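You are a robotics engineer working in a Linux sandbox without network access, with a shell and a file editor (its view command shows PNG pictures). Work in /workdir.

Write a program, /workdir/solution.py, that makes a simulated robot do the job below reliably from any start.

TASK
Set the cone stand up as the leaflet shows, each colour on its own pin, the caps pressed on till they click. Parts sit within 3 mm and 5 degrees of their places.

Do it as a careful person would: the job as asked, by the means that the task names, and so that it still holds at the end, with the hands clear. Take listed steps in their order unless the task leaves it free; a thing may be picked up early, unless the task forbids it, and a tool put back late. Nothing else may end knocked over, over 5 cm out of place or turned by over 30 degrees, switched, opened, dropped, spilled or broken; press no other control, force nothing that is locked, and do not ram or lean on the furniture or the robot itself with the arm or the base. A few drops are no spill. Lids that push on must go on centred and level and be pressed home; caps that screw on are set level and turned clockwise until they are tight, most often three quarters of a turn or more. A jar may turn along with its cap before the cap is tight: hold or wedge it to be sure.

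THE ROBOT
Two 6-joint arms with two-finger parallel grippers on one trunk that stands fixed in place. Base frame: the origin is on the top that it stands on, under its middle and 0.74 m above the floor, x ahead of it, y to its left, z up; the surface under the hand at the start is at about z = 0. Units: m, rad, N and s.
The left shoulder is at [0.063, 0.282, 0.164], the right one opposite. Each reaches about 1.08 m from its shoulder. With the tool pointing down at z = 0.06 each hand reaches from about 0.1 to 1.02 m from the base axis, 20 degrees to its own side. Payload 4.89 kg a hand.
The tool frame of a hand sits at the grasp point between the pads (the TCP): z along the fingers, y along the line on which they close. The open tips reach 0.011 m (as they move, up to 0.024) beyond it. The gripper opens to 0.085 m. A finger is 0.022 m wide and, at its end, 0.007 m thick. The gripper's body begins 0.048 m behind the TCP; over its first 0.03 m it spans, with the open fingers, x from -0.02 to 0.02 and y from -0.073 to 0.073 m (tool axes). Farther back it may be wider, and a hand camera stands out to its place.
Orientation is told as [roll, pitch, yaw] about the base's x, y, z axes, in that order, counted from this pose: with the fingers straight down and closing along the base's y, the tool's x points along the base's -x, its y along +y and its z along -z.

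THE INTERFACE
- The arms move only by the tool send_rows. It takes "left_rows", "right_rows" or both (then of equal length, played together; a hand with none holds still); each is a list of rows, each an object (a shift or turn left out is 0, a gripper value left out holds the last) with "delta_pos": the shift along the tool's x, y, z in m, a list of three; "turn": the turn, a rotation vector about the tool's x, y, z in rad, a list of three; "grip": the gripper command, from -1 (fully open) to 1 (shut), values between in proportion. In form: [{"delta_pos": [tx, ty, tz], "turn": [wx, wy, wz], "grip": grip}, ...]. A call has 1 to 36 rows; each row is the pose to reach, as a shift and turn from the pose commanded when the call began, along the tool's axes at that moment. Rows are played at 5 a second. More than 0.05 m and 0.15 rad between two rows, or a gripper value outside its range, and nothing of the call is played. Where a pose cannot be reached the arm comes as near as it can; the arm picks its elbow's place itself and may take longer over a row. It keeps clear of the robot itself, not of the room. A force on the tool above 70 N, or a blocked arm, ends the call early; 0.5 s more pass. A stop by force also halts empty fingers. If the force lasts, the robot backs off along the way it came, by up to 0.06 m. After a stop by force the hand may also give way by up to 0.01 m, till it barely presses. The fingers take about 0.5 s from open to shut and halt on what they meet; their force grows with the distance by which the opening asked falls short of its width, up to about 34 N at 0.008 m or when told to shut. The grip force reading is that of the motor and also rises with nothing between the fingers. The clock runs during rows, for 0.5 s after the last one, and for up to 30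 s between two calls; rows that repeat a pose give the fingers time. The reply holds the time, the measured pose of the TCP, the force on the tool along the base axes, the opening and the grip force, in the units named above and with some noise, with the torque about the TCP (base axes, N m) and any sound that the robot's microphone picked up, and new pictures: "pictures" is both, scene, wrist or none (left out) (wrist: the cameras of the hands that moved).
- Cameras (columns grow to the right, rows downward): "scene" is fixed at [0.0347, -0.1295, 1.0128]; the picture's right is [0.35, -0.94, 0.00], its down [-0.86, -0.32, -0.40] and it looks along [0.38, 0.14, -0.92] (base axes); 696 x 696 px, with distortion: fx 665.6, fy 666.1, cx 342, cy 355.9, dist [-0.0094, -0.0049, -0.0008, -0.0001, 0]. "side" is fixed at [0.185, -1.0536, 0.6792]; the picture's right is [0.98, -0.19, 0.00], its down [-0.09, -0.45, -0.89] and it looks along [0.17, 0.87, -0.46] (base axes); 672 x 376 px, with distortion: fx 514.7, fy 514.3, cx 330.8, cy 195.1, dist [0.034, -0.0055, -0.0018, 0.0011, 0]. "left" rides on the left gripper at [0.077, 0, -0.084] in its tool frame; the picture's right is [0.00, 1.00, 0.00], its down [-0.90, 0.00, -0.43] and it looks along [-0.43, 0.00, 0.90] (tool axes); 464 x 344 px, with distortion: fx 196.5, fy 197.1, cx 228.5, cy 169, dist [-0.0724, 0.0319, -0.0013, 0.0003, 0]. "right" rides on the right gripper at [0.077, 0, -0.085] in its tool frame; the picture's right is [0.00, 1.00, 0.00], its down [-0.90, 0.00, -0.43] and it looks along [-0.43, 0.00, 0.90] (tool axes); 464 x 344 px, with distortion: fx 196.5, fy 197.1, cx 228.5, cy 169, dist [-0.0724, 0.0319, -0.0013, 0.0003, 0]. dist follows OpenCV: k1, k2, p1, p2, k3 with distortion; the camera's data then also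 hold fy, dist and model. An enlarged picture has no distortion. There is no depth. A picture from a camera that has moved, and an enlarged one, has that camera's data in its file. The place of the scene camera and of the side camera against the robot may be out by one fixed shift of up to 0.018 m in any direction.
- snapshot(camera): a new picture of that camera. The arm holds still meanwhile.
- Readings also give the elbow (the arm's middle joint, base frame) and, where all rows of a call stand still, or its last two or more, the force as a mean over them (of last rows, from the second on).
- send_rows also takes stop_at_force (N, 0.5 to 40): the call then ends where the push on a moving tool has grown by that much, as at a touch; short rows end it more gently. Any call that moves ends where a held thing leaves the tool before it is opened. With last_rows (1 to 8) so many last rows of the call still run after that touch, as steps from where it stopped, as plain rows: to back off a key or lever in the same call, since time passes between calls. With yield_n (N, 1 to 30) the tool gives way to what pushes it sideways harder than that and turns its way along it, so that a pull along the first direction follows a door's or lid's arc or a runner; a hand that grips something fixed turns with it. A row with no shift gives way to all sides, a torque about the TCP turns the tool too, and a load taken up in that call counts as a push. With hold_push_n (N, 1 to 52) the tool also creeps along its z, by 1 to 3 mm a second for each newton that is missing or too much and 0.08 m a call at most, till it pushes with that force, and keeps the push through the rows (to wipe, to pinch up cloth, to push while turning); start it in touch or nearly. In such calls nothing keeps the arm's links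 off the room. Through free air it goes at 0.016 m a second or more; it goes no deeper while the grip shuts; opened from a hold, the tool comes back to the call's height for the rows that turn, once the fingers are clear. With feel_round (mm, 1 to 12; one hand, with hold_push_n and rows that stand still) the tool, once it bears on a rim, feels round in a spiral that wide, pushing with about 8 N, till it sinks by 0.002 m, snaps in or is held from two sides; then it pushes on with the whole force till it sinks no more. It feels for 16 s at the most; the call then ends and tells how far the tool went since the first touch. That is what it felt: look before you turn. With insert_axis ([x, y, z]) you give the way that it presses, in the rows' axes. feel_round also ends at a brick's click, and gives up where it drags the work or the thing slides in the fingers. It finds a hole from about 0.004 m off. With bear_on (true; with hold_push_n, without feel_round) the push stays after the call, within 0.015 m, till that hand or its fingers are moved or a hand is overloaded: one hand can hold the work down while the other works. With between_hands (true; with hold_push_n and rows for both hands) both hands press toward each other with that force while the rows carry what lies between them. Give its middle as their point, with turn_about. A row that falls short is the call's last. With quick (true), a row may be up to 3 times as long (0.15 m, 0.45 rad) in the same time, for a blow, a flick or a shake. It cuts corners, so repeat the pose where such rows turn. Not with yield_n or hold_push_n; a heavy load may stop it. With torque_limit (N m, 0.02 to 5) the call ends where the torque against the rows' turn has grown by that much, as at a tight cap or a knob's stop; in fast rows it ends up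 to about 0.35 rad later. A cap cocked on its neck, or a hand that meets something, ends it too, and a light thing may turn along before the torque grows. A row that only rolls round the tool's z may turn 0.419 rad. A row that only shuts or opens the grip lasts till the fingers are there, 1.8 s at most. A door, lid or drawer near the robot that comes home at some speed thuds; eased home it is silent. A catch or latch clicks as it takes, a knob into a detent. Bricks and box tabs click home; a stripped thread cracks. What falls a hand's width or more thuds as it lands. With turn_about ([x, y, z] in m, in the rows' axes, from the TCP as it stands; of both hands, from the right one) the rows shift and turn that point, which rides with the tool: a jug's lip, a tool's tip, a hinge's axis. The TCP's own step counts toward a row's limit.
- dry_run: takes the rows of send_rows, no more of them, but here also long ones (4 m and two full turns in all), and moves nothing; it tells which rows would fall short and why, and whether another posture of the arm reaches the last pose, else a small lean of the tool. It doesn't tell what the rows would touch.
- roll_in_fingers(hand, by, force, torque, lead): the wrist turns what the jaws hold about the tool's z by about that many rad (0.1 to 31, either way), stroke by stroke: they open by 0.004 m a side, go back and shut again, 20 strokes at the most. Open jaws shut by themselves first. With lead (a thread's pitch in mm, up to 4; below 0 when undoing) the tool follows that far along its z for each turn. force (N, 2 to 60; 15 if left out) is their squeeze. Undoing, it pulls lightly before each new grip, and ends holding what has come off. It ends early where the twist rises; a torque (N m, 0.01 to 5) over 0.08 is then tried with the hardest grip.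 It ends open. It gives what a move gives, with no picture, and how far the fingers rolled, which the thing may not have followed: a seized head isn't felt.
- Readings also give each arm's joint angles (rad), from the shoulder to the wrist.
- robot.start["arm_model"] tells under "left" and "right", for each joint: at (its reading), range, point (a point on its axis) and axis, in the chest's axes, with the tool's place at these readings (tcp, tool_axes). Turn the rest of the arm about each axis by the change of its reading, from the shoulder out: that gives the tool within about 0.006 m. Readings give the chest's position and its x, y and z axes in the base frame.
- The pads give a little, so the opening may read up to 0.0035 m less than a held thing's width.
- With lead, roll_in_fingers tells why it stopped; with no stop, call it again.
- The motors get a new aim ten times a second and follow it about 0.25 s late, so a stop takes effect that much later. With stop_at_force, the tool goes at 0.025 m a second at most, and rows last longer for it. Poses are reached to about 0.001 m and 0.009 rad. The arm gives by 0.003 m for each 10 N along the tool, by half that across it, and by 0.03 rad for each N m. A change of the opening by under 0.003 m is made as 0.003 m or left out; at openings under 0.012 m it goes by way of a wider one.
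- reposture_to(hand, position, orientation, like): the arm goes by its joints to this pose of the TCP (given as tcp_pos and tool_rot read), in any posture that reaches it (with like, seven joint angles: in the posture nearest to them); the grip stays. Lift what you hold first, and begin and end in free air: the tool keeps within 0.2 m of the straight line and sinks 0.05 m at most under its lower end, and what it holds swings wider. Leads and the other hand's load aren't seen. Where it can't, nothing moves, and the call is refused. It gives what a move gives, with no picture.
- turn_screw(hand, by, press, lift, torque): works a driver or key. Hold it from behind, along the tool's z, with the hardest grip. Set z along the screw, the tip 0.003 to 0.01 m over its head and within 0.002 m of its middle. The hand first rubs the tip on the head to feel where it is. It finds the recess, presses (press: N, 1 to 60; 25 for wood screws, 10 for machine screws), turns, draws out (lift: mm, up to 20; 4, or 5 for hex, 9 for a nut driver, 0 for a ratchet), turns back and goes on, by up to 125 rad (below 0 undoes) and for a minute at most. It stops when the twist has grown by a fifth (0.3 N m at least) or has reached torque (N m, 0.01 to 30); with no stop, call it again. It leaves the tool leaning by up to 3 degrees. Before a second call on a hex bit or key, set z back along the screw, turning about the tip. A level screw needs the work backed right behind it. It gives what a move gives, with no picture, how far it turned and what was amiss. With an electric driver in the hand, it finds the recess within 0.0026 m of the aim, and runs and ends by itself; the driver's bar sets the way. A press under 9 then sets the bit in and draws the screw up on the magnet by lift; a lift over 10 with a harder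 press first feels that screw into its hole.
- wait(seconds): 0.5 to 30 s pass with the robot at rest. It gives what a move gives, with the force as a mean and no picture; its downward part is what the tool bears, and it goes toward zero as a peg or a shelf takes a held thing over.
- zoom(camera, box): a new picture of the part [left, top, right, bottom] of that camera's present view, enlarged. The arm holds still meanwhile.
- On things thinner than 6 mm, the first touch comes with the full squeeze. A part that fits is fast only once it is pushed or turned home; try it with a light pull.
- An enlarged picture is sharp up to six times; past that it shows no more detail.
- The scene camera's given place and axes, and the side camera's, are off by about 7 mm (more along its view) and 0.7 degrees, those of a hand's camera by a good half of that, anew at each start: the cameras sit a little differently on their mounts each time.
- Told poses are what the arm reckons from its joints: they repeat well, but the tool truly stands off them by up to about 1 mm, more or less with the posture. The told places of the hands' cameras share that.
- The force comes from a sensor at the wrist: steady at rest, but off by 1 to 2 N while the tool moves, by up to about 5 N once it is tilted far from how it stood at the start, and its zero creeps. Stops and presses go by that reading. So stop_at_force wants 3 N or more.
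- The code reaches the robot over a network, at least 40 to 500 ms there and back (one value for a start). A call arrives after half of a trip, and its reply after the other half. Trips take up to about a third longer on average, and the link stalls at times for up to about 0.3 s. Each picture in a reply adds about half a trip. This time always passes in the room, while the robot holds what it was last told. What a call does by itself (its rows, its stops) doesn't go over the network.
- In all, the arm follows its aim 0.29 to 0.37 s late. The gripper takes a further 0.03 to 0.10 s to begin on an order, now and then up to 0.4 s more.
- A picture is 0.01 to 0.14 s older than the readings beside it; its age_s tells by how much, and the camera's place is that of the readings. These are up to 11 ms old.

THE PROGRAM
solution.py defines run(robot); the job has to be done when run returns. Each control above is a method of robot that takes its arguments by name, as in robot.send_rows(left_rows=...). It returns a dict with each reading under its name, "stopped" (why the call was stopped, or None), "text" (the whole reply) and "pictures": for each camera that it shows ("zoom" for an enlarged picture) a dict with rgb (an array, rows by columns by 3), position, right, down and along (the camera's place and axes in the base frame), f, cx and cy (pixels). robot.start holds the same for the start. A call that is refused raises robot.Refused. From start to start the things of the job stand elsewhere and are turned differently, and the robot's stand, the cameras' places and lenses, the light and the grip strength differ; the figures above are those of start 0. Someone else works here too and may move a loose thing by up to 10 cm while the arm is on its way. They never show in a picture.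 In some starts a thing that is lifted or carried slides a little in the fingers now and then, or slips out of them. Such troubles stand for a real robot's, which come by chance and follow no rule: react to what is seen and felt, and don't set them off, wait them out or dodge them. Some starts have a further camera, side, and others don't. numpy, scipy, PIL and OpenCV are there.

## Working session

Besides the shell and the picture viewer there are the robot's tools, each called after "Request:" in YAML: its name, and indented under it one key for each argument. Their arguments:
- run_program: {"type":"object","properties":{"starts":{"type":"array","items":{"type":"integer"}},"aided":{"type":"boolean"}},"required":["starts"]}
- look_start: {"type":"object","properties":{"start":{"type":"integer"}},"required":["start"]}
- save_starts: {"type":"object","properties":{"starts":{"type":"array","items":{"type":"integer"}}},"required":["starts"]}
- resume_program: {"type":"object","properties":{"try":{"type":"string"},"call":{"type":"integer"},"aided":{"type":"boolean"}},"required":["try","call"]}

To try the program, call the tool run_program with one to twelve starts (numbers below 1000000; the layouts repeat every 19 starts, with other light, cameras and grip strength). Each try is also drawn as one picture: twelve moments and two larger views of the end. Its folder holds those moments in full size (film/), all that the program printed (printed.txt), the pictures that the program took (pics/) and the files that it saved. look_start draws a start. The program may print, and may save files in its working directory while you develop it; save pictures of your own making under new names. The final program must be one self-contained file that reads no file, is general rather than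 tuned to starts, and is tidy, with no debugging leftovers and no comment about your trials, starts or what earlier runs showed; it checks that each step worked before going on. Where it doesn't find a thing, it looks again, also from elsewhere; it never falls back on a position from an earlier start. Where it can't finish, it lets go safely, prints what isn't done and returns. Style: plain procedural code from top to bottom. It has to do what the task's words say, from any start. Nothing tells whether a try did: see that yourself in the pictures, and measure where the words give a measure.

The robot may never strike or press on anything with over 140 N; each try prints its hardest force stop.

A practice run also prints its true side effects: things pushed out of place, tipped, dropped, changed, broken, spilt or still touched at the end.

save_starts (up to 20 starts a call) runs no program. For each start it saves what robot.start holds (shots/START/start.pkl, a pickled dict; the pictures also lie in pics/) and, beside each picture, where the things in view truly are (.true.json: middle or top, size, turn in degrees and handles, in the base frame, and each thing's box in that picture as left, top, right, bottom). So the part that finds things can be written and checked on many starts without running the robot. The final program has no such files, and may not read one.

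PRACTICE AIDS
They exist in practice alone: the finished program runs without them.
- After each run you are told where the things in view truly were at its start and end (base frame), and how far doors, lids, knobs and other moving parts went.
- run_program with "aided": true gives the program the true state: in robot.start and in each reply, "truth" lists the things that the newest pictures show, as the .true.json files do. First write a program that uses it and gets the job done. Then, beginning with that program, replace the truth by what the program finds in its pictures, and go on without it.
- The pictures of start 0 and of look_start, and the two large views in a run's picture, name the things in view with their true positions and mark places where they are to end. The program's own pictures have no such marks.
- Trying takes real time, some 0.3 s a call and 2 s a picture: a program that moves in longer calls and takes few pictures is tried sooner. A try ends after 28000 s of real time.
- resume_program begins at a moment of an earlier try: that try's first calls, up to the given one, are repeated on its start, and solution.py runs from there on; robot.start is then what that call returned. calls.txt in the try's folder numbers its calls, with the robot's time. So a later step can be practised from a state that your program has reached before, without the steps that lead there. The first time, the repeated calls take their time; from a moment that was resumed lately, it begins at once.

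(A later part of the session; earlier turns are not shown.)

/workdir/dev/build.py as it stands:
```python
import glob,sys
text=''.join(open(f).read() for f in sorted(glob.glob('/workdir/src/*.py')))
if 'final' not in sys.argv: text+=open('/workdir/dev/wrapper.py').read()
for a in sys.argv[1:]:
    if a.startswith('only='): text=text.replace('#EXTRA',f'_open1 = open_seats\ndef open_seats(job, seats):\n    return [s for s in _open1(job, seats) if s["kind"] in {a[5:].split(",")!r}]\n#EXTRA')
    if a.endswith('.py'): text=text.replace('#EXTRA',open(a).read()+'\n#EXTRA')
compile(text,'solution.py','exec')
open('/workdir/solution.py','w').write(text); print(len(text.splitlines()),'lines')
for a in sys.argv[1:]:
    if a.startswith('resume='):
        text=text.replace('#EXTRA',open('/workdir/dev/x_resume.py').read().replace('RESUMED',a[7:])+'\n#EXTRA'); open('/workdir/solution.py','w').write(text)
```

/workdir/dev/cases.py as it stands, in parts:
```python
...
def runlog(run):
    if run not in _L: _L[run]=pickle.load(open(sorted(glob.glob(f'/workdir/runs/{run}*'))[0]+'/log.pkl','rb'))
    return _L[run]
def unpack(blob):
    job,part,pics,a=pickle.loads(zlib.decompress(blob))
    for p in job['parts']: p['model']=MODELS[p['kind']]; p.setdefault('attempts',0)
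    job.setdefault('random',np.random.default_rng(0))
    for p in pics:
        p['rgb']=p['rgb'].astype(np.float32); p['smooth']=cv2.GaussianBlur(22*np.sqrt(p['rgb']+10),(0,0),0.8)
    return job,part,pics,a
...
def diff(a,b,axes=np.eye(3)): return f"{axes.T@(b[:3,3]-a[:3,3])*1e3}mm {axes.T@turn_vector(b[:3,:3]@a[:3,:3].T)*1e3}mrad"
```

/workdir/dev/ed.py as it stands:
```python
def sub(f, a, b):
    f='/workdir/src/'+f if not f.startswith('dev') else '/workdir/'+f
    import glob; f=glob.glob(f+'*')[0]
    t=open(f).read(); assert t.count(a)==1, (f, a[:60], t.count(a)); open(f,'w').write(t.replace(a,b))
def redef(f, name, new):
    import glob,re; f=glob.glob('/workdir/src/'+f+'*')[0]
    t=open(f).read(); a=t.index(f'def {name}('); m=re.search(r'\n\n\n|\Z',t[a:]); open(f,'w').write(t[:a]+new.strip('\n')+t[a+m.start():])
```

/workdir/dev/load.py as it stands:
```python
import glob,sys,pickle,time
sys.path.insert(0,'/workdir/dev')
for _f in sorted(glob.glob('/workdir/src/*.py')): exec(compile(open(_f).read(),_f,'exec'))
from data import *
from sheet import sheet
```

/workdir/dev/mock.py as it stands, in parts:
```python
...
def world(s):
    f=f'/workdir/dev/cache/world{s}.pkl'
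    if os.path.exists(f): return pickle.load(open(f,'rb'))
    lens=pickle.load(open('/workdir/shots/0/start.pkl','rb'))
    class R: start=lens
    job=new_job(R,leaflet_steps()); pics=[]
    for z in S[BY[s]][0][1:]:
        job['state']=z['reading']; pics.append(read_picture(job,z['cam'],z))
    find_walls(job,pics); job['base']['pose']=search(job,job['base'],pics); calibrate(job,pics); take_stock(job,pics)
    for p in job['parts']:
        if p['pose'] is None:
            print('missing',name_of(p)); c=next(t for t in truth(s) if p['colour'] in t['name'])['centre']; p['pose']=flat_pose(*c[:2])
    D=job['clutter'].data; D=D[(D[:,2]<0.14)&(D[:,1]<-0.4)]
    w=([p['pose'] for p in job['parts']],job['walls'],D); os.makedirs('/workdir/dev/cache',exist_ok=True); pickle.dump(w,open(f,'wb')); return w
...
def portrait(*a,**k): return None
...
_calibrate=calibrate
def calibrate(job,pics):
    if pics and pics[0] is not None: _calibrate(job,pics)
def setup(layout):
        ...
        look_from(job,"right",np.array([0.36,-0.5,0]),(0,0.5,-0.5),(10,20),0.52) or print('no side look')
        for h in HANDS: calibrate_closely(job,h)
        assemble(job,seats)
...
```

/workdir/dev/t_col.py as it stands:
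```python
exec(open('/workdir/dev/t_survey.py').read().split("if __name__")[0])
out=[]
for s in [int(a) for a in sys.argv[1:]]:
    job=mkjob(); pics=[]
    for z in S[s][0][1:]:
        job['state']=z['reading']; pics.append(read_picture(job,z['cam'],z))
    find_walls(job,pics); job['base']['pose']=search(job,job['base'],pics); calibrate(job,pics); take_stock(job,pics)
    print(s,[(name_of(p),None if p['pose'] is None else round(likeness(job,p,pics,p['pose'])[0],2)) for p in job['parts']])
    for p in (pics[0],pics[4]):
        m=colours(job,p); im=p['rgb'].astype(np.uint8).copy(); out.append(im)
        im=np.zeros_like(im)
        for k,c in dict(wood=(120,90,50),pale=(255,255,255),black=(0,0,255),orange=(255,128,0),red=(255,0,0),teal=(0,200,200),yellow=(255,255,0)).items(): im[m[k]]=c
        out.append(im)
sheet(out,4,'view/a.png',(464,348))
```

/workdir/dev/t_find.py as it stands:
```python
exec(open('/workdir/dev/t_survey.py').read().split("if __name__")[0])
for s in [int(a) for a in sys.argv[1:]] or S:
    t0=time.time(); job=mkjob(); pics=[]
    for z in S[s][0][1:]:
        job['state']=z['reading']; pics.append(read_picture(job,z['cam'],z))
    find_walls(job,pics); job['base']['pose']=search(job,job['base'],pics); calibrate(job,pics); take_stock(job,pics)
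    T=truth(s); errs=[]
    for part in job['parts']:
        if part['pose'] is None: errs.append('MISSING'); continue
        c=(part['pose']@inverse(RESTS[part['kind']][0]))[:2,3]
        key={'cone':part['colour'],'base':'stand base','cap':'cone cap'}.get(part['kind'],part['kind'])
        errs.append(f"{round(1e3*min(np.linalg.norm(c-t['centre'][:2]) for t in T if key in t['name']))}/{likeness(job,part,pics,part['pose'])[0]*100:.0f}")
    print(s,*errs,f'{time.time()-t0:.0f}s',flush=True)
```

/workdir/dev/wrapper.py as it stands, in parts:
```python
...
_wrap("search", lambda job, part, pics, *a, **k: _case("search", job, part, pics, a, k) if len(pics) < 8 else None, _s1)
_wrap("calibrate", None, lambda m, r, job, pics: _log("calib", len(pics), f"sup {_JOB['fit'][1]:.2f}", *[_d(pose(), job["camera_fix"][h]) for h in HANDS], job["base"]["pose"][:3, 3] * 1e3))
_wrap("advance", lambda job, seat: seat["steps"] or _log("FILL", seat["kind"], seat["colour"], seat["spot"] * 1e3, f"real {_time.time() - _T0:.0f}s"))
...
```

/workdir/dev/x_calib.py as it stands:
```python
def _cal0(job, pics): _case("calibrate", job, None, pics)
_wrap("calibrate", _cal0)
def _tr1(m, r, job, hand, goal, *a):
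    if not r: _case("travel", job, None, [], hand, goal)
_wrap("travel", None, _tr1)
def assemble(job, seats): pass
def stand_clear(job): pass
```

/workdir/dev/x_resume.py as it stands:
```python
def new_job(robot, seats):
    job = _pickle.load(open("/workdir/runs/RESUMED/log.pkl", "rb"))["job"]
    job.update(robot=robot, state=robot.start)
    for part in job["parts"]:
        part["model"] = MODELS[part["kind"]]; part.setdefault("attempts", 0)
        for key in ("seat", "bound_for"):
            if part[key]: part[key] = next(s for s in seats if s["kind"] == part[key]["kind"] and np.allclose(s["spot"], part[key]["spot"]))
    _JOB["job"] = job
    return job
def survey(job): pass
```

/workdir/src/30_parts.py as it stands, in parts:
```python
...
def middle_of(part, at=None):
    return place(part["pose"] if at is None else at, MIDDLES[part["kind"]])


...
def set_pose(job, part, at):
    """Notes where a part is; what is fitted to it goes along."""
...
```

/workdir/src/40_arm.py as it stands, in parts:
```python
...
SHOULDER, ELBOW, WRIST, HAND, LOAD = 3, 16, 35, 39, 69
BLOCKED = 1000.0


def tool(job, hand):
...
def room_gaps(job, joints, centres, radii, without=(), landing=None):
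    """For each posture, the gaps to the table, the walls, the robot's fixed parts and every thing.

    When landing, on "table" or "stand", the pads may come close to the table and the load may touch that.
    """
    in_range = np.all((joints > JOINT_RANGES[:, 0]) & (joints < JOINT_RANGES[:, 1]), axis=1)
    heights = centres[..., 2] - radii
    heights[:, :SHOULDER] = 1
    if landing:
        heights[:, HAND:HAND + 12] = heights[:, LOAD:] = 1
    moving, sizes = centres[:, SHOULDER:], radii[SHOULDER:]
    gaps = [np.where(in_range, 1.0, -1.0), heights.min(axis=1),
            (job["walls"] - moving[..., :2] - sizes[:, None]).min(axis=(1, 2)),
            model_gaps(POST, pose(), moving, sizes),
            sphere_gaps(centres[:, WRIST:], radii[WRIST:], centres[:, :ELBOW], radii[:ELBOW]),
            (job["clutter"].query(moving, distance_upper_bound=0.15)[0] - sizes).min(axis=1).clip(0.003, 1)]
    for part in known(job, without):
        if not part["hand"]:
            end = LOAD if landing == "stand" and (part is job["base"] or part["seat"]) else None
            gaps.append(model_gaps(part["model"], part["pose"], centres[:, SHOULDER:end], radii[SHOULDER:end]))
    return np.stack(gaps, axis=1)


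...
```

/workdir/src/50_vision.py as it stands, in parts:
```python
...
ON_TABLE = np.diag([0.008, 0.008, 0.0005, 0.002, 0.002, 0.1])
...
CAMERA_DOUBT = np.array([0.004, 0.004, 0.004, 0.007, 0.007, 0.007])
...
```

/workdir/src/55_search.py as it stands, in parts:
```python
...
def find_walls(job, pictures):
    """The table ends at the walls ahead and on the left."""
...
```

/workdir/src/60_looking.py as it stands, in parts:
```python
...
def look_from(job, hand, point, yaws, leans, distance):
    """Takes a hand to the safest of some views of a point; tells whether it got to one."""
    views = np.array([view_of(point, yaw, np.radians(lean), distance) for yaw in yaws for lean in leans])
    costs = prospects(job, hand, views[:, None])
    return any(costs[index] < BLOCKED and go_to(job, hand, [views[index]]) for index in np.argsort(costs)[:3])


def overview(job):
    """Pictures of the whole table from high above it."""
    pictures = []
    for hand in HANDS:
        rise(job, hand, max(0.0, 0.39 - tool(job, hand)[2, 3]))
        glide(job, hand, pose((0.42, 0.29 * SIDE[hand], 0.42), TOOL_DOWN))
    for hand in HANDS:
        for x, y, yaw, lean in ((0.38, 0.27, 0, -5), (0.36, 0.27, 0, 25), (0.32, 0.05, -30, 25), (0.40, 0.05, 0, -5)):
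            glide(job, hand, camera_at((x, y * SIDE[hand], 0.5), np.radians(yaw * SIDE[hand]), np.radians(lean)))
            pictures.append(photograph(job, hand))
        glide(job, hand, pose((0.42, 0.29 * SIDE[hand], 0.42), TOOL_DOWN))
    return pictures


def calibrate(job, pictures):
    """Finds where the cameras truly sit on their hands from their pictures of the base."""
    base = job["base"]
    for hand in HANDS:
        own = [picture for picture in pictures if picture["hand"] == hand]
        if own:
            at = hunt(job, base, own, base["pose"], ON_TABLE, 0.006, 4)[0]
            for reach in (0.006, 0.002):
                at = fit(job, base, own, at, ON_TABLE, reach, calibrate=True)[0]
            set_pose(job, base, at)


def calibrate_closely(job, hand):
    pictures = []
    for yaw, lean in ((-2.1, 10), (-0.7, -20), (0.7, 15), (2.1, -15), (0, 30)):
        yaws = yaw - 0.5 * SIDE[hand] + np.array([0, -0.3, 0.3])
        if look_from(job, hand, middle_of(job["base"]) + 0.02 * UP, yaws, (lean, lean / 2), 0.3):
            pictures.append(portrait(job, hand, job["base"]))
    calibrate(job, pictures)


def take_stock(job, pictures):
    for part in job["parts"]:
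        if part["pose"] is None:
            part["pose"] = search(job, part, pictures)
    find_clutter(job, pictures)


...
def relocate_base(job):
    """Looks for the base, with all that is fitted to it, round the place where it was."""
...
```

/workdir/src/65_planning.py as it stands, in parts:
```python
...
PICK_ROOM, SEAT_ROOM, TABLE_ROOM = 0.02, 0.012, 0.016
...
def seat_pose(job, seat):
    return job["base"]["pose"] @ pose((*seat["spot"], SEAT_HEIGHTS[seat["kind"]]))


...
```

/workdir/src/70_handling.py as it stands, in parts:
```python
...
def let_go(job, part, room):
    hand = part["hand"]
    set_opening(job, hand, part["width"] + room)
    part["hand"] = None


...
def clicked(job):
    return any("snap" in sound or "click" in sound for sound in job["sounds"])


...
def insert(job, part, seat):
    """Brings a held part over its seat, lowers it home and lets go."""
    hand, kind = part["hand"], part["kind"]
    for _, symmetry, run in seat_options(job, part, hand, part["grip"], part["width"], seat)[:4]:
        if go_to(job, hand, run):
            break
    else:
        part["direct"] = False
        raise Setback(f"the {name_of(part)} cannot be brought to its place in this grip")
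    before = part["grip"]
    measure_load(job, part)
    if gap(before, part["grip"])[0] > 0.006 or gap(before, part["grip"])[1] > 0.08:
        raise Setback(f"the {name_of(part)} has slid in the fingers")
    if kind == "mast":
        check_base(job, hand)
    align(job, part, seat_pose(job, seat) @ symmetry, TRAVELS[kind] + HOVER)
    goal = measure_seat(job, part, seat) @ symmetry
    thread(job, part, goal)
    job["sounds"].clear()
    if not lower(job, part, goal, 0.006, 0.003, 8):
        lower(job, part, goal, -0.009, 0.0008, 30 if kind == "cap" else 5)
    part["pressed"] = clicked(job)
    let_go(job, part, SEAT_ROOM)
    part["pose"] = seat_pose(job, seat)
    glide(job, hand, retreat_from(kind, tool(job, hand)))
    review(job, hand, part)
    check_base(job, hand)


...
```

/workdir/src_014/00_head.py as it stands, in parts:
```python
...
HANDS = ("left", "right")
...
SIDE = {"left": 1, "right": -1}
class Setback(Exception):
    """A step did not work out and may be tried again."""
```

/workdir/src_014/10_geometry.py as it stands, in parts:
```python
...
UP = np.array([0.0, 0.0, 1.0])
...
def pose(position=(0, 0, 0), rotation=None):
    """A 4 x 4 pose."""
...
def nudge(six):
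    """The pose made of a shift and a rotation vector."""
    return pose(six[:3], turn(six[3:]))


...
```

```bash
cd /workdir && cat > /tmp/e.py <<'E'
exec(open('/workdir/dev/ed.py').read())
redef('60','calibrate','''def calibrate(job, hand, pictures):
    """Finds where a camera truly sits on its hand from pictures of the base; tells whether they all agree."""
    base, before = job["base"], job["camera_fix"][hand]
    pictures = [picture for picture in pictures if picture["hand"] == hand]
    for scatter in (0, 0, 0.5, 0.5, 0.5, 1, 1, 1) if pictures else ():
        at = base["pose"]
        for reach in (0.015, 0.005):
            at, support, _ = fit(job, base, pictures, at, ON_TABLE, reach, calibrate=True)
        if support > 0.8:
            set_pose(job, base, at)
            return True
        job["camera_fix"][hand] = before @ nudge(scatter * CAMERA_DOUBT * job["random"].normal(size=6))
    job["camera_fix"][hand] = before
    return False
''')
sub('60','(0, 0, 0.5, 0.5, 0.5, 1, 1, 1)','(0.5, 0.5, 0.5, 0.5, 1, 1, 1, 1)')
redef('60','calibrate_closely','''def calibrate_closely(job, hand):
    """Calibrates a hand's camera on close views of the base from all round."""
    for start in (0.0, 0.6, -0.6):
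        pictures = []
        for yaw, lean in ((-2.1, 10), (-0.7, -20), (0.7, 15), (2.1, -15), (0, 30)):
            yaws = start + yaw - 0.5 * SIDE[hand] + np.array([0, -0.3, 0.3])
            if look_from(job, hand, middle_of(job["base"]) + 0.02 * UP, yaws, (lean, lean / 2), 0.3):
                pictures.append(portrait(job, hand, job["base"]))
        if len(pictures) > 2 and calibrate(job, hand, pictures):
            return
        relocate_base(job)
    raise Setback(f"the {hand} camera cannot be calibrated")
''')
sub('60','''    calibrate(job, pictures)
    take_stock(job, pictures)
''','''    for hand in HANDS:
        calibrate(job, hand, pictures)
    take_stock(job, pictures)
''')
sub('60','''def take_stock(job, pictures):
''','''def take_stock(job, pictures):
    find_walls(job, pictures)
''')
sub('40','''            (job["walls"] - moving[..., :2] - sizes[:, None]).min(axis=(1, 2)),''','''            (job["walls"] - WALL_DOUBT - moving[..., :2] - sizes[:, None]).min(axis=(1, 2)),''')
sub('40','BLOCKED = 1000.0\n','BLOCKED = 1000.0\nWALL_DOUBT = 0.01\n')
E
python3 /tmp/e.py
sed -i 's/^_wrap("calibrate", None, lambda m, r, job, pics: _log("calib", len(pics),/_wrap("calibrate", None, lambda m, r, job, hand, pics: _log("calib", hand, r, len(pics),/' dev/wrapper.py
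sed -i 's/def _cal0(job, pics)/def _cal0(job, hand, pics)/' dev/x_calib.py
sed -i "s/calibrate(job,pics); take_stock/[calibrate(job,h,pics) for h in HANDS]; take_stock/; s/^def calibrate(job,pics):/def calibrate(job,h,pics):/; s/    if pics and pics\[0\] is not None: _calibrate(job,pics)/    return _calibrate(job,h,pics) if pics and pics[0] is not None else True/" dev/mock.py
grep -n "calibrate" dev/*.py | grep -v "^dev/t_calib\|^dev/wrapper\|^dev/mock.py" | cut -c1-160
cat > dev/t_calib2.py <<'E'
exec(open('/workdir/dev/cases.py').read())
for s in (83,78,64,45,79,80):
    cs=[unpack(c[2]) for c in runlog(f'028_start{s}')['cases'] if c[0]=='calibrate']
    job,_,pics,_=cs[0]
    _f=fit; sups=[]
    def fit(*a,**k): r=_f(*a,**k); sups.append(round(r[1],2)); return r
    for h in HANDS:
        sups.clear(); ok=calibrate(job,h,pics); print(s,h,'wide ',ok,sups,diff(pose(),job['camera_fix'][h]),job['base']['pose'][:3,3]*1e3)
    for j2,_,p2,_ in cs[1:]:
        h=p2[0]['hand']; sups.clear(); ok=calibrate(job,h,p2); print(s,h,'close',ok,sups,diff(pose(),job['camera_fix'][h]),job['base']['pose'][:3,3]*1e3)
    find_walls(job,pics); print(job['walls']*1e3)
    fit=_f
E
OMP_NUM_THREADS=1 python3 dev/t_calib2.py
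```

```text
dev/d2.py:19:    for h in HANDS: calibrate_closely(job,h)
dev/t_col.py:7:    find_walls(job,pics); job['base']['pose']=search(job,job['base'],pics); calibrate(job,pics); take_stock(job,pics)
dev/t_find.py:6:    find_walls(job,pics); job['base']['pose']=search(job,job['base'],pics); calibrate(job,pics); take_stock(job,pics)
dev/t_plan.py:7:    find_walls(job,pics); job['base']['pose']=search(job,job['base'],pics); calibrate(job,pics); take_stock(job,pics)
dev/x_calib.py:1:def _cal0(job, hand, pics): _case("calibrate", job, None, pics)
dev/x_calib.py:2:_wrap("calibrate", _cal0)
83 left wide  True [0.91, 0.91] [-6.4  3.9  5.8]mm [-1.1  7.7 -1.4]mrad [399.1 -46.5   0.2]
83 right wide  True [0.91, 0.91] [1.8 1.4 8.4]mm [3.3 1.3 1. ]mrad [401.2 -43.4  -0.2]
83 left close True [0.93, 0.93] [-3.   3.2  8. ]mm [-2.6  3.5 -1.8]mrad [400.8 -44.7  -0.7]
83 right close True [0.93, 0.94] [-0.6  0.8  9. ]mm [3.  3.8 2. ]mrad [401.7 -44.4  -0.2]
[748. 545.]
78 left wide  True [0.83, 0.84] [ -0.1  -0.3 -13.7]mm [ 2.5  7.9 -1.3]mrad [360.1  10.1  -0.2]
78 right wide  True [0.87, 0.87] [1.1 1.5 0.3]mm [-0.  -4.9 -1.2]mrad [362.4  11.1  -0.3]
78 left close True [0.93, 0.93] [  1.7  -1.2 -12.1]mm [ 0.1  6.3 -2.9]mrad [361.7  11.6  -0.9]
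78 right close True [0.93, 0.93] [0.9 0.8 0.1]mm [-0.2 -4.3 -0.6]mrad [362.4  11.4  -0.5]
[751. 593.]
64 left wide  True [0.86, 0.86] [-5.7 -0.8  1.8]mm [-2.7  4.   2.3]mrad [398.1 -47.   -0.1]
64 right wide  True [0.91, 0.91] [2.4 1.1 1.9]mm [-1.8  0.4  1.5]mrad [398.8 -44.9  -0.2]
64 left close True [0.93, 0.93] [-2.4 -1.4  3.2]mm [-5.   0.1  0.9]mrad [399.4 -45.    0. ]
64 right close True [0.93, 0.93] [1.6 0.9 1.8]mm [-2.1  0.8 -0.1]mrad [399.2 -45.2   0. ]
[748. 545.]
45 left wide  True [0.87, 0.87] [-6.3  5.  -8.2]mm [ 7.3  3.9 -0.4]mrad [398.  -46.8  -0.5]
45 right wide  True [0.9, 0.9] [ 4.3  3.2 -1.6]mm [-0.2 -3.1 -1.5]mrad [399.  -44.1  -0.5]
45 left close True [0.93, 0.93] [-4.7  3.8 -7.1]mm [ 4.1  2.2 -0.8]mrad [399.5 -45.6  -0. ]
45 right close True [0.92, 0.92] [ 2.   2.7 -1.8]mm [ 0.3 -0.7 -0.9]mrad [398.9 -45.2  -0.2]
[748. 545.]
79 left wide  True [0.83, 0.84] [ 0.7  0.5 -7. ]mm [1.6 8.2 1.1]mrad [402.2 -41.6  -0.5]
79 right wide  True [0.91, 0.91] [ 1.7  5.8 -4.9]mm [3.5 2.6 2.7]mrad [404.6 -40.8  -0.5]
79 left close True [0.93, 0.93] [ 1.7 -1.7 -5.8]mm [-1.4  7.7 -2.1]mrad [402.7 -40.1  -1. ]
79 right close True [0.91, 0.91] [ 0.9  5.2 -5. ]mm [5.3 3.5 1.4]mrad [403.4 -41.   -0.2]
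[751. 545.]
80 left wide  True [0.86, 0.86] [-0.2  1.1  4.1]mm [ 2.3 -0.1  1.4]mrad [352.6  59.3  -0.1]
80 right wide  True [0.89, 0.88] [ -0.2   4.5 -10.3]mm [ 0.2 -1.4  1.3]mrad [354.4  60.4  -0.3]
80 left close True [0.93, 0.93] [0.4 1.7 5.6]mm [ 4.6 -1.5 -2.1]mrad [353.3  59.4  -0.2]
80 right close True [0.92, 0.92] [-2.2  3.9 -9.9]mm [2.5 0.4 1.7]mrad [353.8  59.4  -0.3]
[697. 644.]
```

```bash
cd /workdir && sed -i 's/        if support > 0.8:\n            set_pose(job, base, at)/X/' src/60_looking.py && python3 - <<'E'
exec(open('/workdir/dev/ed.py').read())
sub('60','''        if support > 0.8:
            set_pose(job, base, at)''','''        if support > 0.77:
            set_pose(job, base, at)''')
E
sed -i "s/calibrate(job,pics); take_stock/[calibrate(job,h,pics) for h in HANDS]; take_stock/" dev/t_find.py dev/t_plan.py dev/t_col.py
grep -n -B8 -A12 SETBACK runs/026_start82/dev.log | cut -c1-150; for s in 77 78 79; do grep -n -B4 -A3 SETBACK runs/026_start$s/dev.log | cut -c1-150; done
```

```text
132-[466|776]   down 14.6 stop=False F=[-0.5, 1.2, 4.2] B[ 81.9 -18.  133. ]
133-[469|778]   m#83 cap 0.95/1 [ 0.6  0.1 -0.2] [3 3 0] B[ 81.4 -18.1 135. ]
134-[470|778]   m#84 base 0.99/1 [ 0.6 -0.  -0.1] [ 0  0 -1] 
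135-[470|778] FILL mast pale [ 0. 44.] real 422s
136-[470|778]   plans [142.7 137.8   5.9] ['1.31 left 45 True']
137-[477|789]   m#85 mast 1.00/1 [ 2.5  0.2 -0.1] [  0   0 -11] 
138-[480|795]   m#86 mast 0.59/13 [-9.6  0.6 -0. ] [ 0  0 -3] 
139-[481|797]   LOSE mast [143.8 138.1   5.8]
140:[481|797] SETBACK in pick the mast is not where it was
141-[491|817]   search #87 mast [127.   49.5   5.8] up 0.00
142-[500|832]   search #89 mast [126.2  50.    5.6] up -0.00
143-[500|832]   plans [126.2  50.    5.6] ['1.01 right 45 True']
144-[509|864]   m#92 mast 0.98/1 [ 0.8 -0.3 -0. ] [0 0 3] 
145-[512|869]   m#93 mast 0.99/1 [ 0.   0.6 -0.1] [0 0 0] 
146-[522|882]   m#94 mast* 0.54/13 [-0.1 -0.5  0.1] [ 3 -1 -3] 
147-[522|882]   swing [ 0.   0.4 -0.2]
148-[522|882]   m#97 mast* 0.54/7 [ 0.4  0.  -0.4] [-1  4  0] 
149-[533|897]   m#100 mast* 0.92/1 [-0.1  1.   0.1] [-3 -2  4] 
150-[533|897]   swing [0.2 0.  0.4]
151-[533|897]   m#103 mast* 0.91/1 [ 0.3  0.  -0.3] [0 4 1] 
152-[534|897]   m#106 base 1.00/1 [-1.2  0.8 -0.1] [0 0 0] 
19-[109|202]   plans [385.6 207.8  20.3] ['0.67 left 35 True']
20-[116|212]   m#9 holder 0.89/1 [-0.8  0.9 -0.2] [0 0 0] 
21-[119|218]   m#10 holder 0.01/13 [ 0.1  0.2 -0. ] [0 0 0] 
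22-[120|221]   LOSE holder [384.9 208.7  20.1]
23:[120|221] SETBACK in pick the holder is not where it was
24-[128|233]   search #11 holder [384.8 270.   20.4] up 1.00
25-[135|249]   search #13 holder [385.  270.2  20.4] up 1.00
26-[135|249]   plans [385.  270.2  20.4] ['0.76 right 35 True']
4-[65|118] FILL holder black [-82. -18.] real 117s
5-[65|118]   plans [282.4 336.9  20.6] ['0.56 right 35 True']
6-[73|129]   m#0 holder 0.31/13 [11.  8.  0.] [0 0 0] 
7-[74|131]   LOSE holder [282.4 336.9  20.6]
8:[74|131] SETBACK in pick the holder is not where it was
9-[86|152]   search #1 holder [291.4 339.9  20.4] up 1.00
10-[94|171]   search #3 holder [291.1 340.6  20.4] up 1.00
11-[94|171]   plans [291.1 340.6  20.4] ['0.59 right 35 True']
5-[61|92]   plans [335.2 187.1  20.7] ['0.47 right 35 True']
6-[67|101]   m#0 holder 0.82/1 [ 0.7  0.7 -0.4] [0 0 0] 
7-[70|105]   m#1 holder 0.03/13 [-11.5  -4.7   0. ] [0 0 0] 
8-[71|107]   LOSE holder [335.9 187.8  20.3]
9:[71|107] SETBACK in pick the holder is not where it was
10-[84|129]   search #2 holder [428.6 167.2  20.1] up 1.00
11-[93|156]   search #4 holder [428.9 167.   20.3] up 1.00
12-[93|156]   plans [428.9 167.   20.3] ['0.52 right 35 True']
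```

```bash
cd /workdir && cat > dev/x_soft.py <<'E'
_lower0 = lower
def lower(job, part, goal, height, step, force):
    return _lower0(job, part, goal, height, step, 4 if force == 30 else force)
E
python3 dev/build.py only=cap dev/x_soft.py
```

```text
2104 lines
```

Request:
run_program:
  starts: [84,85,86]

```text
start 84: the program ran to its end; ended at 342 s after 241 calls; force stops 0; side effects: none; picture: runs/029_start84/film.png
truly, at the start (base frame, m): stand base middle [0.353, 0.01, 0.073], turned -90.0 degrees; cone holder middle [0.474, 0.041, 0.021], turned 156.0 degrees; red thread cone middle [0.126, -0.051, 0.057], turned 112.0 degrees; cone holder middle [0.178, 0.264, 0.021], turned -63.0 degrees; teal thread cone middle [0.366, -0.337, 0.057], turned 12.0 degrees; cone holder middle [0.301, 0.26, 0.021], turned -104.0 degrees; yellow thread cone middle [0.324, -0.216, 0.057], turned -47.0 degrees; square mast middle [0.216, 0.082, 0.006], turned 68.0 degrees; thread guide middle [0.398, 0.292, 0.022], turned 65.0 degrees; cone cap middle [0.238, -0.14, 0.007], turned -140.0 degrees; cone cap middle [0.476, -0.126, 0.007], turned 7.0 degrees; cone cap middle [0.121, 0.154, 0.007], turned -172.0 degrees; leaflet middle [0.585, 0.31, 0.133], turned -90.0 degrees; press spindle middle [0.348, -0.5, 0.069], turned -90.0 degrees; press frame middle [0.358, -0.66, 0.073], turned -90.0 degrees
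truly, at the end (base frame, m): stand base middle [0.353, 0.01, 0.073], turned -90.0 degrees; cone holder middle [0.474, 0.041, 0.021], turned 156.0 degrees; red thread cone middle [0.126, -0.051, 0.057], turned 112.0 degrees; cone holder middle [0.178, 0.264, 0.021], turned -63.0 degrees; teal thread cone middle [0.366, -0.337, 0.057], turned 12.0 degrees; cone holder middle [0.301, 0.26, 0.021], turned -104.0 degrees; yellow thread cone middle [0.324, -0.216, 0.057], turned -47.0 degrees; square mast middle [0.216, 0.082, 0.006], turned 68.0 degrees; thread guide middle [0.398, 0.292, 0.022], turned 65.0 degrees; cone cap middle [0.335, 0.01, 0.142], turned -60.0 degrees; cone cap middle [0.335, -0.072, 0.142], turned -56.0 degrees; cone cap middle [0.335, 0.092, 0.142], turned -135.0 degrees; leaflet middle [0.585, 0.31, 0.133], turned -90.0 degrees; press spindle middle [0.348, -0.5, 0.069], turned -90.0 degrees
The cone stand is set up.

start 85: the program ran to its end; ended at 340 s after 244 calls; force stops 0; side effects: none; picture: runs/029_start85/film.png
truly, at the start (base frame, m): stand base middle [0.365, 0.07, 0.073], turned -83.0 degrees; cone holder middle [0.367, 0.289, 0.021], turned 150.0 degrees; red thread cone middle [0.165, -0.149, 0.057], turned 58.0 degrees; cone holder middle [0.338, 0.446, 0.021], turned 177.0 degrees; teal thread cone middle [0.188, 0.163, 0.057], turned -79.0 degrees; cone holder middle [0.543, 0.056, 0.021], turned -179.0 degrees; yellow thread cone middle [0.494, -0.15, 0.057], turned 137.0 degrees; square mast middle [0.259, 0.088, 0.006], turned 57.0 degrees; thread guide middle [0.459, 0.372, 0.022], turned -103.0 degrees; cone cap middle [0.271, -0.221, 0.007], turned -174.0 degrees; cone cap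 middle [0.075, -0.176, 0.007], turned 113.0 degrees; cone cap middle [0.447, -0.228, 0.007], turned 159.0 degrees; leaflet middle [0.614, 0.354, 0.133], turned -91.0 degrees; press spindle middle [0.398, -0.45, 0.069], turned -90.0 degrees; punch die middle [0.288, -0.405, 0.015], turned -90.0 degrees
truly, at the end (base frame, m): stand base middle [0.365, 0.07, 0.073], turned -83.0 degrees; cone holder middle [0.367, 0.289, 0.021], turned 150.0 degrees; red thread cone middle [0.165, -0.149, 0.057], turned 58.0 degrees; cone holder middle [0.338, 0.446, 0.021], turned 177.0 degrees; teal thread cone middle [0.188, 0.163, 0.057], turned -79.0 degrees; cone holder middle [0.543, 0.056, 0.021], turned -179.0 degrees; yellow thread cone middle [0.494, -0.15, 0.057], turned 137.0 degrees; square mast middle [0.259, 0.088, 0.006], turned 57.0 degrees; thread guide middle [0.459, 0.372, 0.022], turned -103.0 degrees; cone cap middle [0.347, 0.068, 0.142], turned -170.0 degrees; cone cap middle [0.338, 0.149, 0.143], turned -168.0 degrees; cone cap middle [0.357, -0.013, 0.143], turned 68.0 degrees; press spindle middle [0.398, -0.45, 0.069], turned -90.0 degrees; leaflet middle [0.614, 0.354, 0.133], turned -91.0 degrees
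The cone stand is set up.

start 86: the program ran to its end; ended at 362 s after 257 calls; force stops 0; side effects: none; picture: runs/029_start86/film.png
truly, at the start (base frame, m): stand base middle [0.351, -0.05, 0.073], turned -86.0 degrees; cone holder middle [0.095, -0.045, 0.021], turned 92.0 degrees; red thread cone middle [0.301, -0.386, 0.057], turned -71.0 degrees; cone holder middle [0.316, 0.319, 0.021], turned 101.0 degrees; teal thread cone middle [0.204, -0.204, 0.057], turned -103.0 degrees; cone holder middle [0.508, -0.013, 0.021], turned 90.0 degrees; yellow thread cone middle [0.604, -0.106, 0.057], turned -16.0 degrees; square mast middle [0.178, 0.074, 0.006], turned 71.0 degrees; thread guide middle [0.41, 0.257, 0.022], turned 109.0 degrees; cone cap middle [0.432, -0.226, 0.007], turned 65.0 degrees; cone cap middle [0.404, -0.315, 0.007], turned 6.0 degrees; cone cap middle [0.095, -0.299, 0.007], turned -36.0 degrees; leaflet middle [0.585, 0.26, 0.133], turned -90.0 degrees
truly, at the end (base frame, m): stand base middle [0.351, -0.05, 0.073], turned -86.0 degrees; cone holder middle [0.095, -0.045, 0.021], turned 92.0 degrees; red thread cone middle [0.301, -0.386, 0.057], turned -71.0 degrees; cone holder middle [0.316, 0.319, 0.021], turned 101.0 degrees; teal thread cone middle [0.204, -0.204, 0.057], turned -103.0 degrees; cone holder middle [0.508, -0.013, 0.021], turned 90.0 degrees; yellow thread cone middle [0.604, -0.106, 0.057], turned -16.0 degrees; square mast middle [0.178, 0.074, 0.006], turned 71.0 degrees; thread guide middle [0.41, 0.257, 0.022], turned 109.0 degrees; cone cap middle [0.333, -0.051, 0.142], turned 52.0 degrees; cone cap middle [0.339, -0.133, 0.142], turned -45.0 degrees; cone cap middle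 [0.327, 0.03, 0.143], turned 93.0 degrees; leaflet middle [0.585, 0.26, 0.133], turned -90.0 degrees
The cone stand is set up.
```

```bash
cd /workdir && for s in 84 85 86; do echo == $s; grep -h -B3 -A4 "PRESS" runs/029_start$s/dev.log | cut -c1-150 | head -28; done
```

```text
== 84
[107|162]   down 14.0 stop=True F=[0.8, 0.2, 0.9] B[-82.4 -18.  136.2]
[110|165]   m#7 cap 0.93/1 [0.1 0.4 0.8] [1 0 0] B[-82.4 -17.9 136. ]
[111|165]   m#8 base 0.96/1 [ 0.2 -0.1 -0.5] [-1  0  0] 
[111|165]   PRESS
[116|169]   m#9 cap 0.95/1 [-0.2 -0.1  0.2] [1 0 0] B[-82.2 -18.3 136.7]
[123|179]   reply stopped in row 21 (right hand): the force on the tool changed by as much as was asked; the snap [-0.4, 0.2, 2.0] [0.3358, 0.0931, 0.
[125|185]   m#10 cap 0.97/1 [ 0.1 -0.  -1.5] [0 0 0] B[-82.2 -18.3 135.2]
[125|185] FILL cap orange [  0. -18.] real 95s
--
[165|238]   down 14.2 stop=True F=[0.3, 0.1, 1.0] B[ -0.3 -17.7 136.5]
[168|240]   m#18 cap 0.88/1 [0.1 0.4 1.4] [ 1 -1  0] B[ -0.4 -17.9 136.6]
[169|240]   m#19 base 0.98/1 [ 0.3 -0.1 -0.2] [ 0  0 -1] 
[169|240]   PRESS
[175|250]   m#20 cap 0.94/1 [ 1.3 -1.5  0.6] [-1 -5  0] B[  1.1 -16.8 137.5]
[182|260]   reply stopped in row 19 (left hand): the force on the tool changed by as much as was asked; the  snap [-0.9, 0.1, 2.9] [0.337, 0.0092, 0.1
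[184|266]   m#21 cap 0.96/1 [ 0.   0.  -1.3] [-1  3  0] B[  1.1 -16.8 136.1]
[184|266] FILL cap orange [ 82. -18.] real 136s
--
[218|312]   down 14.6 stop=True F=[-0.6, -0.3, 1.1] B[ 82.  -17.7 136.6]
[221|314]   m#29 cap 0.98/1 [ 0.2 -0.   1.3] [-9 -2  0] B[ 82.  -17.8 136.5]
[222|314]   m#30 base 0.96/1 [-0.   0.3  0.2] [0 0 0] 
[222|314]   PRESS
[228|322]   m#31 cap 0.96/1 [-0.2  2.  -1. ] [11  1  0] B[ 80.3 -18.  135.4]
[235|332]   reply stopped in row 18 (right hand): the force on the tool changed by as much as was asked; the snap [0.0, -0.6, 2.3] [0.3368, -0.0704, 0
[237|338]   m#32 cap 0.96/1 [-0.1 -0.1 -1.2] [ 0 -2  0] B[ 80.4 -18.1 134.2]
[241|342] END real 176s
== 85
[103|147]   reply None snap [-0.4, -0.6, 0.0] [0.3355, 0.147, 0.1635] 0.0432
[105|149]   m#7 cap 0.91/1 [-0.1 -0.3  1.6] [-3  2  0] B[-81.7 -18.1 136.8]
[106|149]   m#8 base 0.92/1 [-0.1 -0.4 -0.1] [-1  0 -2] 
[106|149]   PRESS
[112|156]   m#9 cap 0.95/1 [ 0.3  0.3 -0.2] [ 3 -1  0] B[-82.3 -17.7 136.7]
[121|171]   m#10 cap 0.94/1 [-0.   0.1 -0.1] [0 0 0] B[-82.4 -17.7 136.6]
[121|171] FILL cap orange [  0. -18.] real 84s
[121|171]   plans [ 271.2 -220.3    6.4] ['0.49 left 0 True']
--
[164|230]   down 14.2 stop=True F=[1.6, 0.2, 1.7] B[  0.2 -18.  136.4]
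[167|232]   m#18 cap 0.95/1 [-0.1 -0.3  0.9] [-7 -1  0] B[  0.3 -18.1 136.1]
[168|232]   m#19 base 0.97/1 [-0.2  0.1 -0. ] [ 0  0 -1] 
[168|232]   PRESS
[174|241]   m#20 cap 0.94/1 [-0.4  1.7  0.5] [ 5 -1  0] B[ -1.3 -18.2 136.7]
[181|250]   reply stopped in row 21 (right hand): the force on the tool changed by as much as was asked; the snap [0.4, 0.5, 2.1] [0.348, 0.0709, 0.17
[183|256]   m#21 cap 0.94/1 [ 0.3 -0.1 -1.3] [0 0 0] B[ -1.1 -17.9 135.3]
[183|256] FILL cap orange [ 82. -18.] real 127s
--
[222|309]   reply None snap [0.0, 0.4, 0.4] [0.3568, -0.0141, 0.1618] 0.0435
[224|311]   m#29 cap 0.92/1 [ 0.  -0.4  1.3] [-9  0  0] B[ 82.4 -18.  136.5]
[225|311]   m#30 base 1.00/1 [-0.1 -0.1  0.2] [ 0  0 -1] 
[225|311]   PRESS
[231|318]   m#31 cap 0.98/1 [ 0.2  0.2 -0.1] [ 0 -1  0] B[ 82.2 -17.7 136.1]
[240|333]   m#32 cap 0.98/1 [-0.1  0.2  0.1] [ 0 -1  0] B[ 81.9 -17.7 136.2]
[244|340] END real 171s
== 86
[109|160]   reply None snap [0.3, 0.9, -0.7] [0.3243, 0.027, 0.1633] 0.0435
[111|162]   m#7 cap 0.92/1 [ 0.2 -0.1  1.1] [-3  0  0] B[-81.9 -17.8 136.3]
[112|162]   m#8 base 0.94/1 [-0.2 -0.3 -0.3] [-1  0 -2] 
[112|162]   PRESS
[121|180]   m#9 cap 0.97/1 [ 0.5 -0.5 -0.8] [4 2 0] B[-81.6 -17.3 135.9]
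[130|194]   m#10 cap 0.95/1 [-0.  -0.2  0.2] [ 1 -1  0] B[-81.4 -17.3 136.1]
[130|194] FILL cap orange [  0. -18.] real 94s
[130|194]   plans [ 430.8 -228.     7. ] ['0.40 left 0 True']
--
[172|250]   down 14.3 stop=True F=[0.7, -0.6, 0.2] B[  0.2 -18.  136.6]
[175|252]   m#18 cap 0.96/1 [ 0.  -0.4  0.8] [-7 -1  0] B[  0.4 -18.  136. ]
[176|252]   m#19 base 0.97/1 [-0.3  0.1  0. ] [0 0 0] 
[176|252]   PRESS
[182|260]   m#20 cap 0.96/1 [-0.1  0.3 -0.2] [ 2 -1  0] B[  0.2 -17.8 135.8]
[189|270]   reply stopped in row 19 (right hand): the force on the tool changed by as much as was asked; the snap [0.0, -0.4, 2.5] [0.3319, -0.0517, 0
[191|276]   m#21 cap 0.97/1 [ 0.5 -0.1 -1.6] [ 0 -1  0] B[  0.3 -17.3 134.2]
[191|276] FILL cap orange [ 82. -18.] real 137s
--
[234|333]   down 14.7 stop=True F=[0.4, 0.8, 0.9] B[ 82.1 -18.  136.5]
[237|335]   m#29 cap 0.97/1 [-0.1 -0.2  1.1] [-8 -3  0] B[ 82.2 -18.1 136.3]
[238|335]   m#30 base 0.99/1 [-0.2  0.2  0.1] [ 0  0 -1] 
[238|335]   PRESS
[244|344]   m#31 cap 0.97/1 [ 0.1  0.5 -0.9] [7 1 0] B[ 81.9 -17.8 135.2]
[251|353]   reply stopped in row 18 (right hand): the force on the tool changed by as much as was asked; the snap [-0.5, 0.3, 2.4] [0.338, -0.1331, 0.
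[253|359]   m#32 cap 0.96/1 [ 0.4  0.1 -1.2] [0 0 0] B[ 81.9 -17.3 134.1]
[257|362] END real 184s
```

```bash
cd /workdir && python3 - <<'E'
exec(open('/workdir/dev/ed.py').read())
sub('70','''    part["pressed"] = clicked(job)
    let_go(job, part, SEAT_ROOM)
    part["pose"] = seat_pose(job, seat)
''','''    let_go(job, part, SEAT_ROOM)
    part.update(pose=seat_pose(job, seat), pressed=clicked(job))
''')
E
cat dev/drop.py; python3 dev/build.py dev/drop.py
```

```text
# practice only: lets go of every part once on its way, to exercise the recovery
DROP_SHARE = 0.7
_DROP = {"left": None, "done": [], "rng": None}
_play2, _pick2 = play, pick
def pick(job, part, seat):
    if _DROP["rng"] is None:
        _DROP["rng"] = np.random.default_rng(int(job["lenses"]["left"]["f"] * 1e4))
    if not any(seat is s for s in _DROP["done"]) and _DROP["rng"].random() < DROP_SHARE:
        _DROP["left"] = int(_DROP["rng"].integers(3, 24))
    _DROP["done"].append(seat)
    _pick2(job, part, seat)
def play(job, hand, tools, **options):
    part = load_of(job, hand)
    if part and not options and _DROP["left"] is not None:
        if _DROP["left"] < len(tools):
            n = _DROP["left"]; _DROP["left"] = None
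            if n > 20: _play2(job, hand, tools[:n - 10]); tools = tools[n - 10:]; n = 10
            rows = rows_to(job, hand, list(tools[:n + 2]))
            rows[hand + "_rows"][n]["grip"] = 1 - 2 * (part["width"] + 0.006) / FULLY_OPEN
            send(job, **rows); _log("DROPPED", name_of(part), middle_of(part) * 1e3)
            send(job, **{hand + "_rows": [{}] * 5})
            lose(part); raise Setback("test drop")
        _DROP["left"] -= len(tools)
    if options and part: _DROP["left"] = None
    return _play2(job, hand, tools, **options)
2122 lines
```

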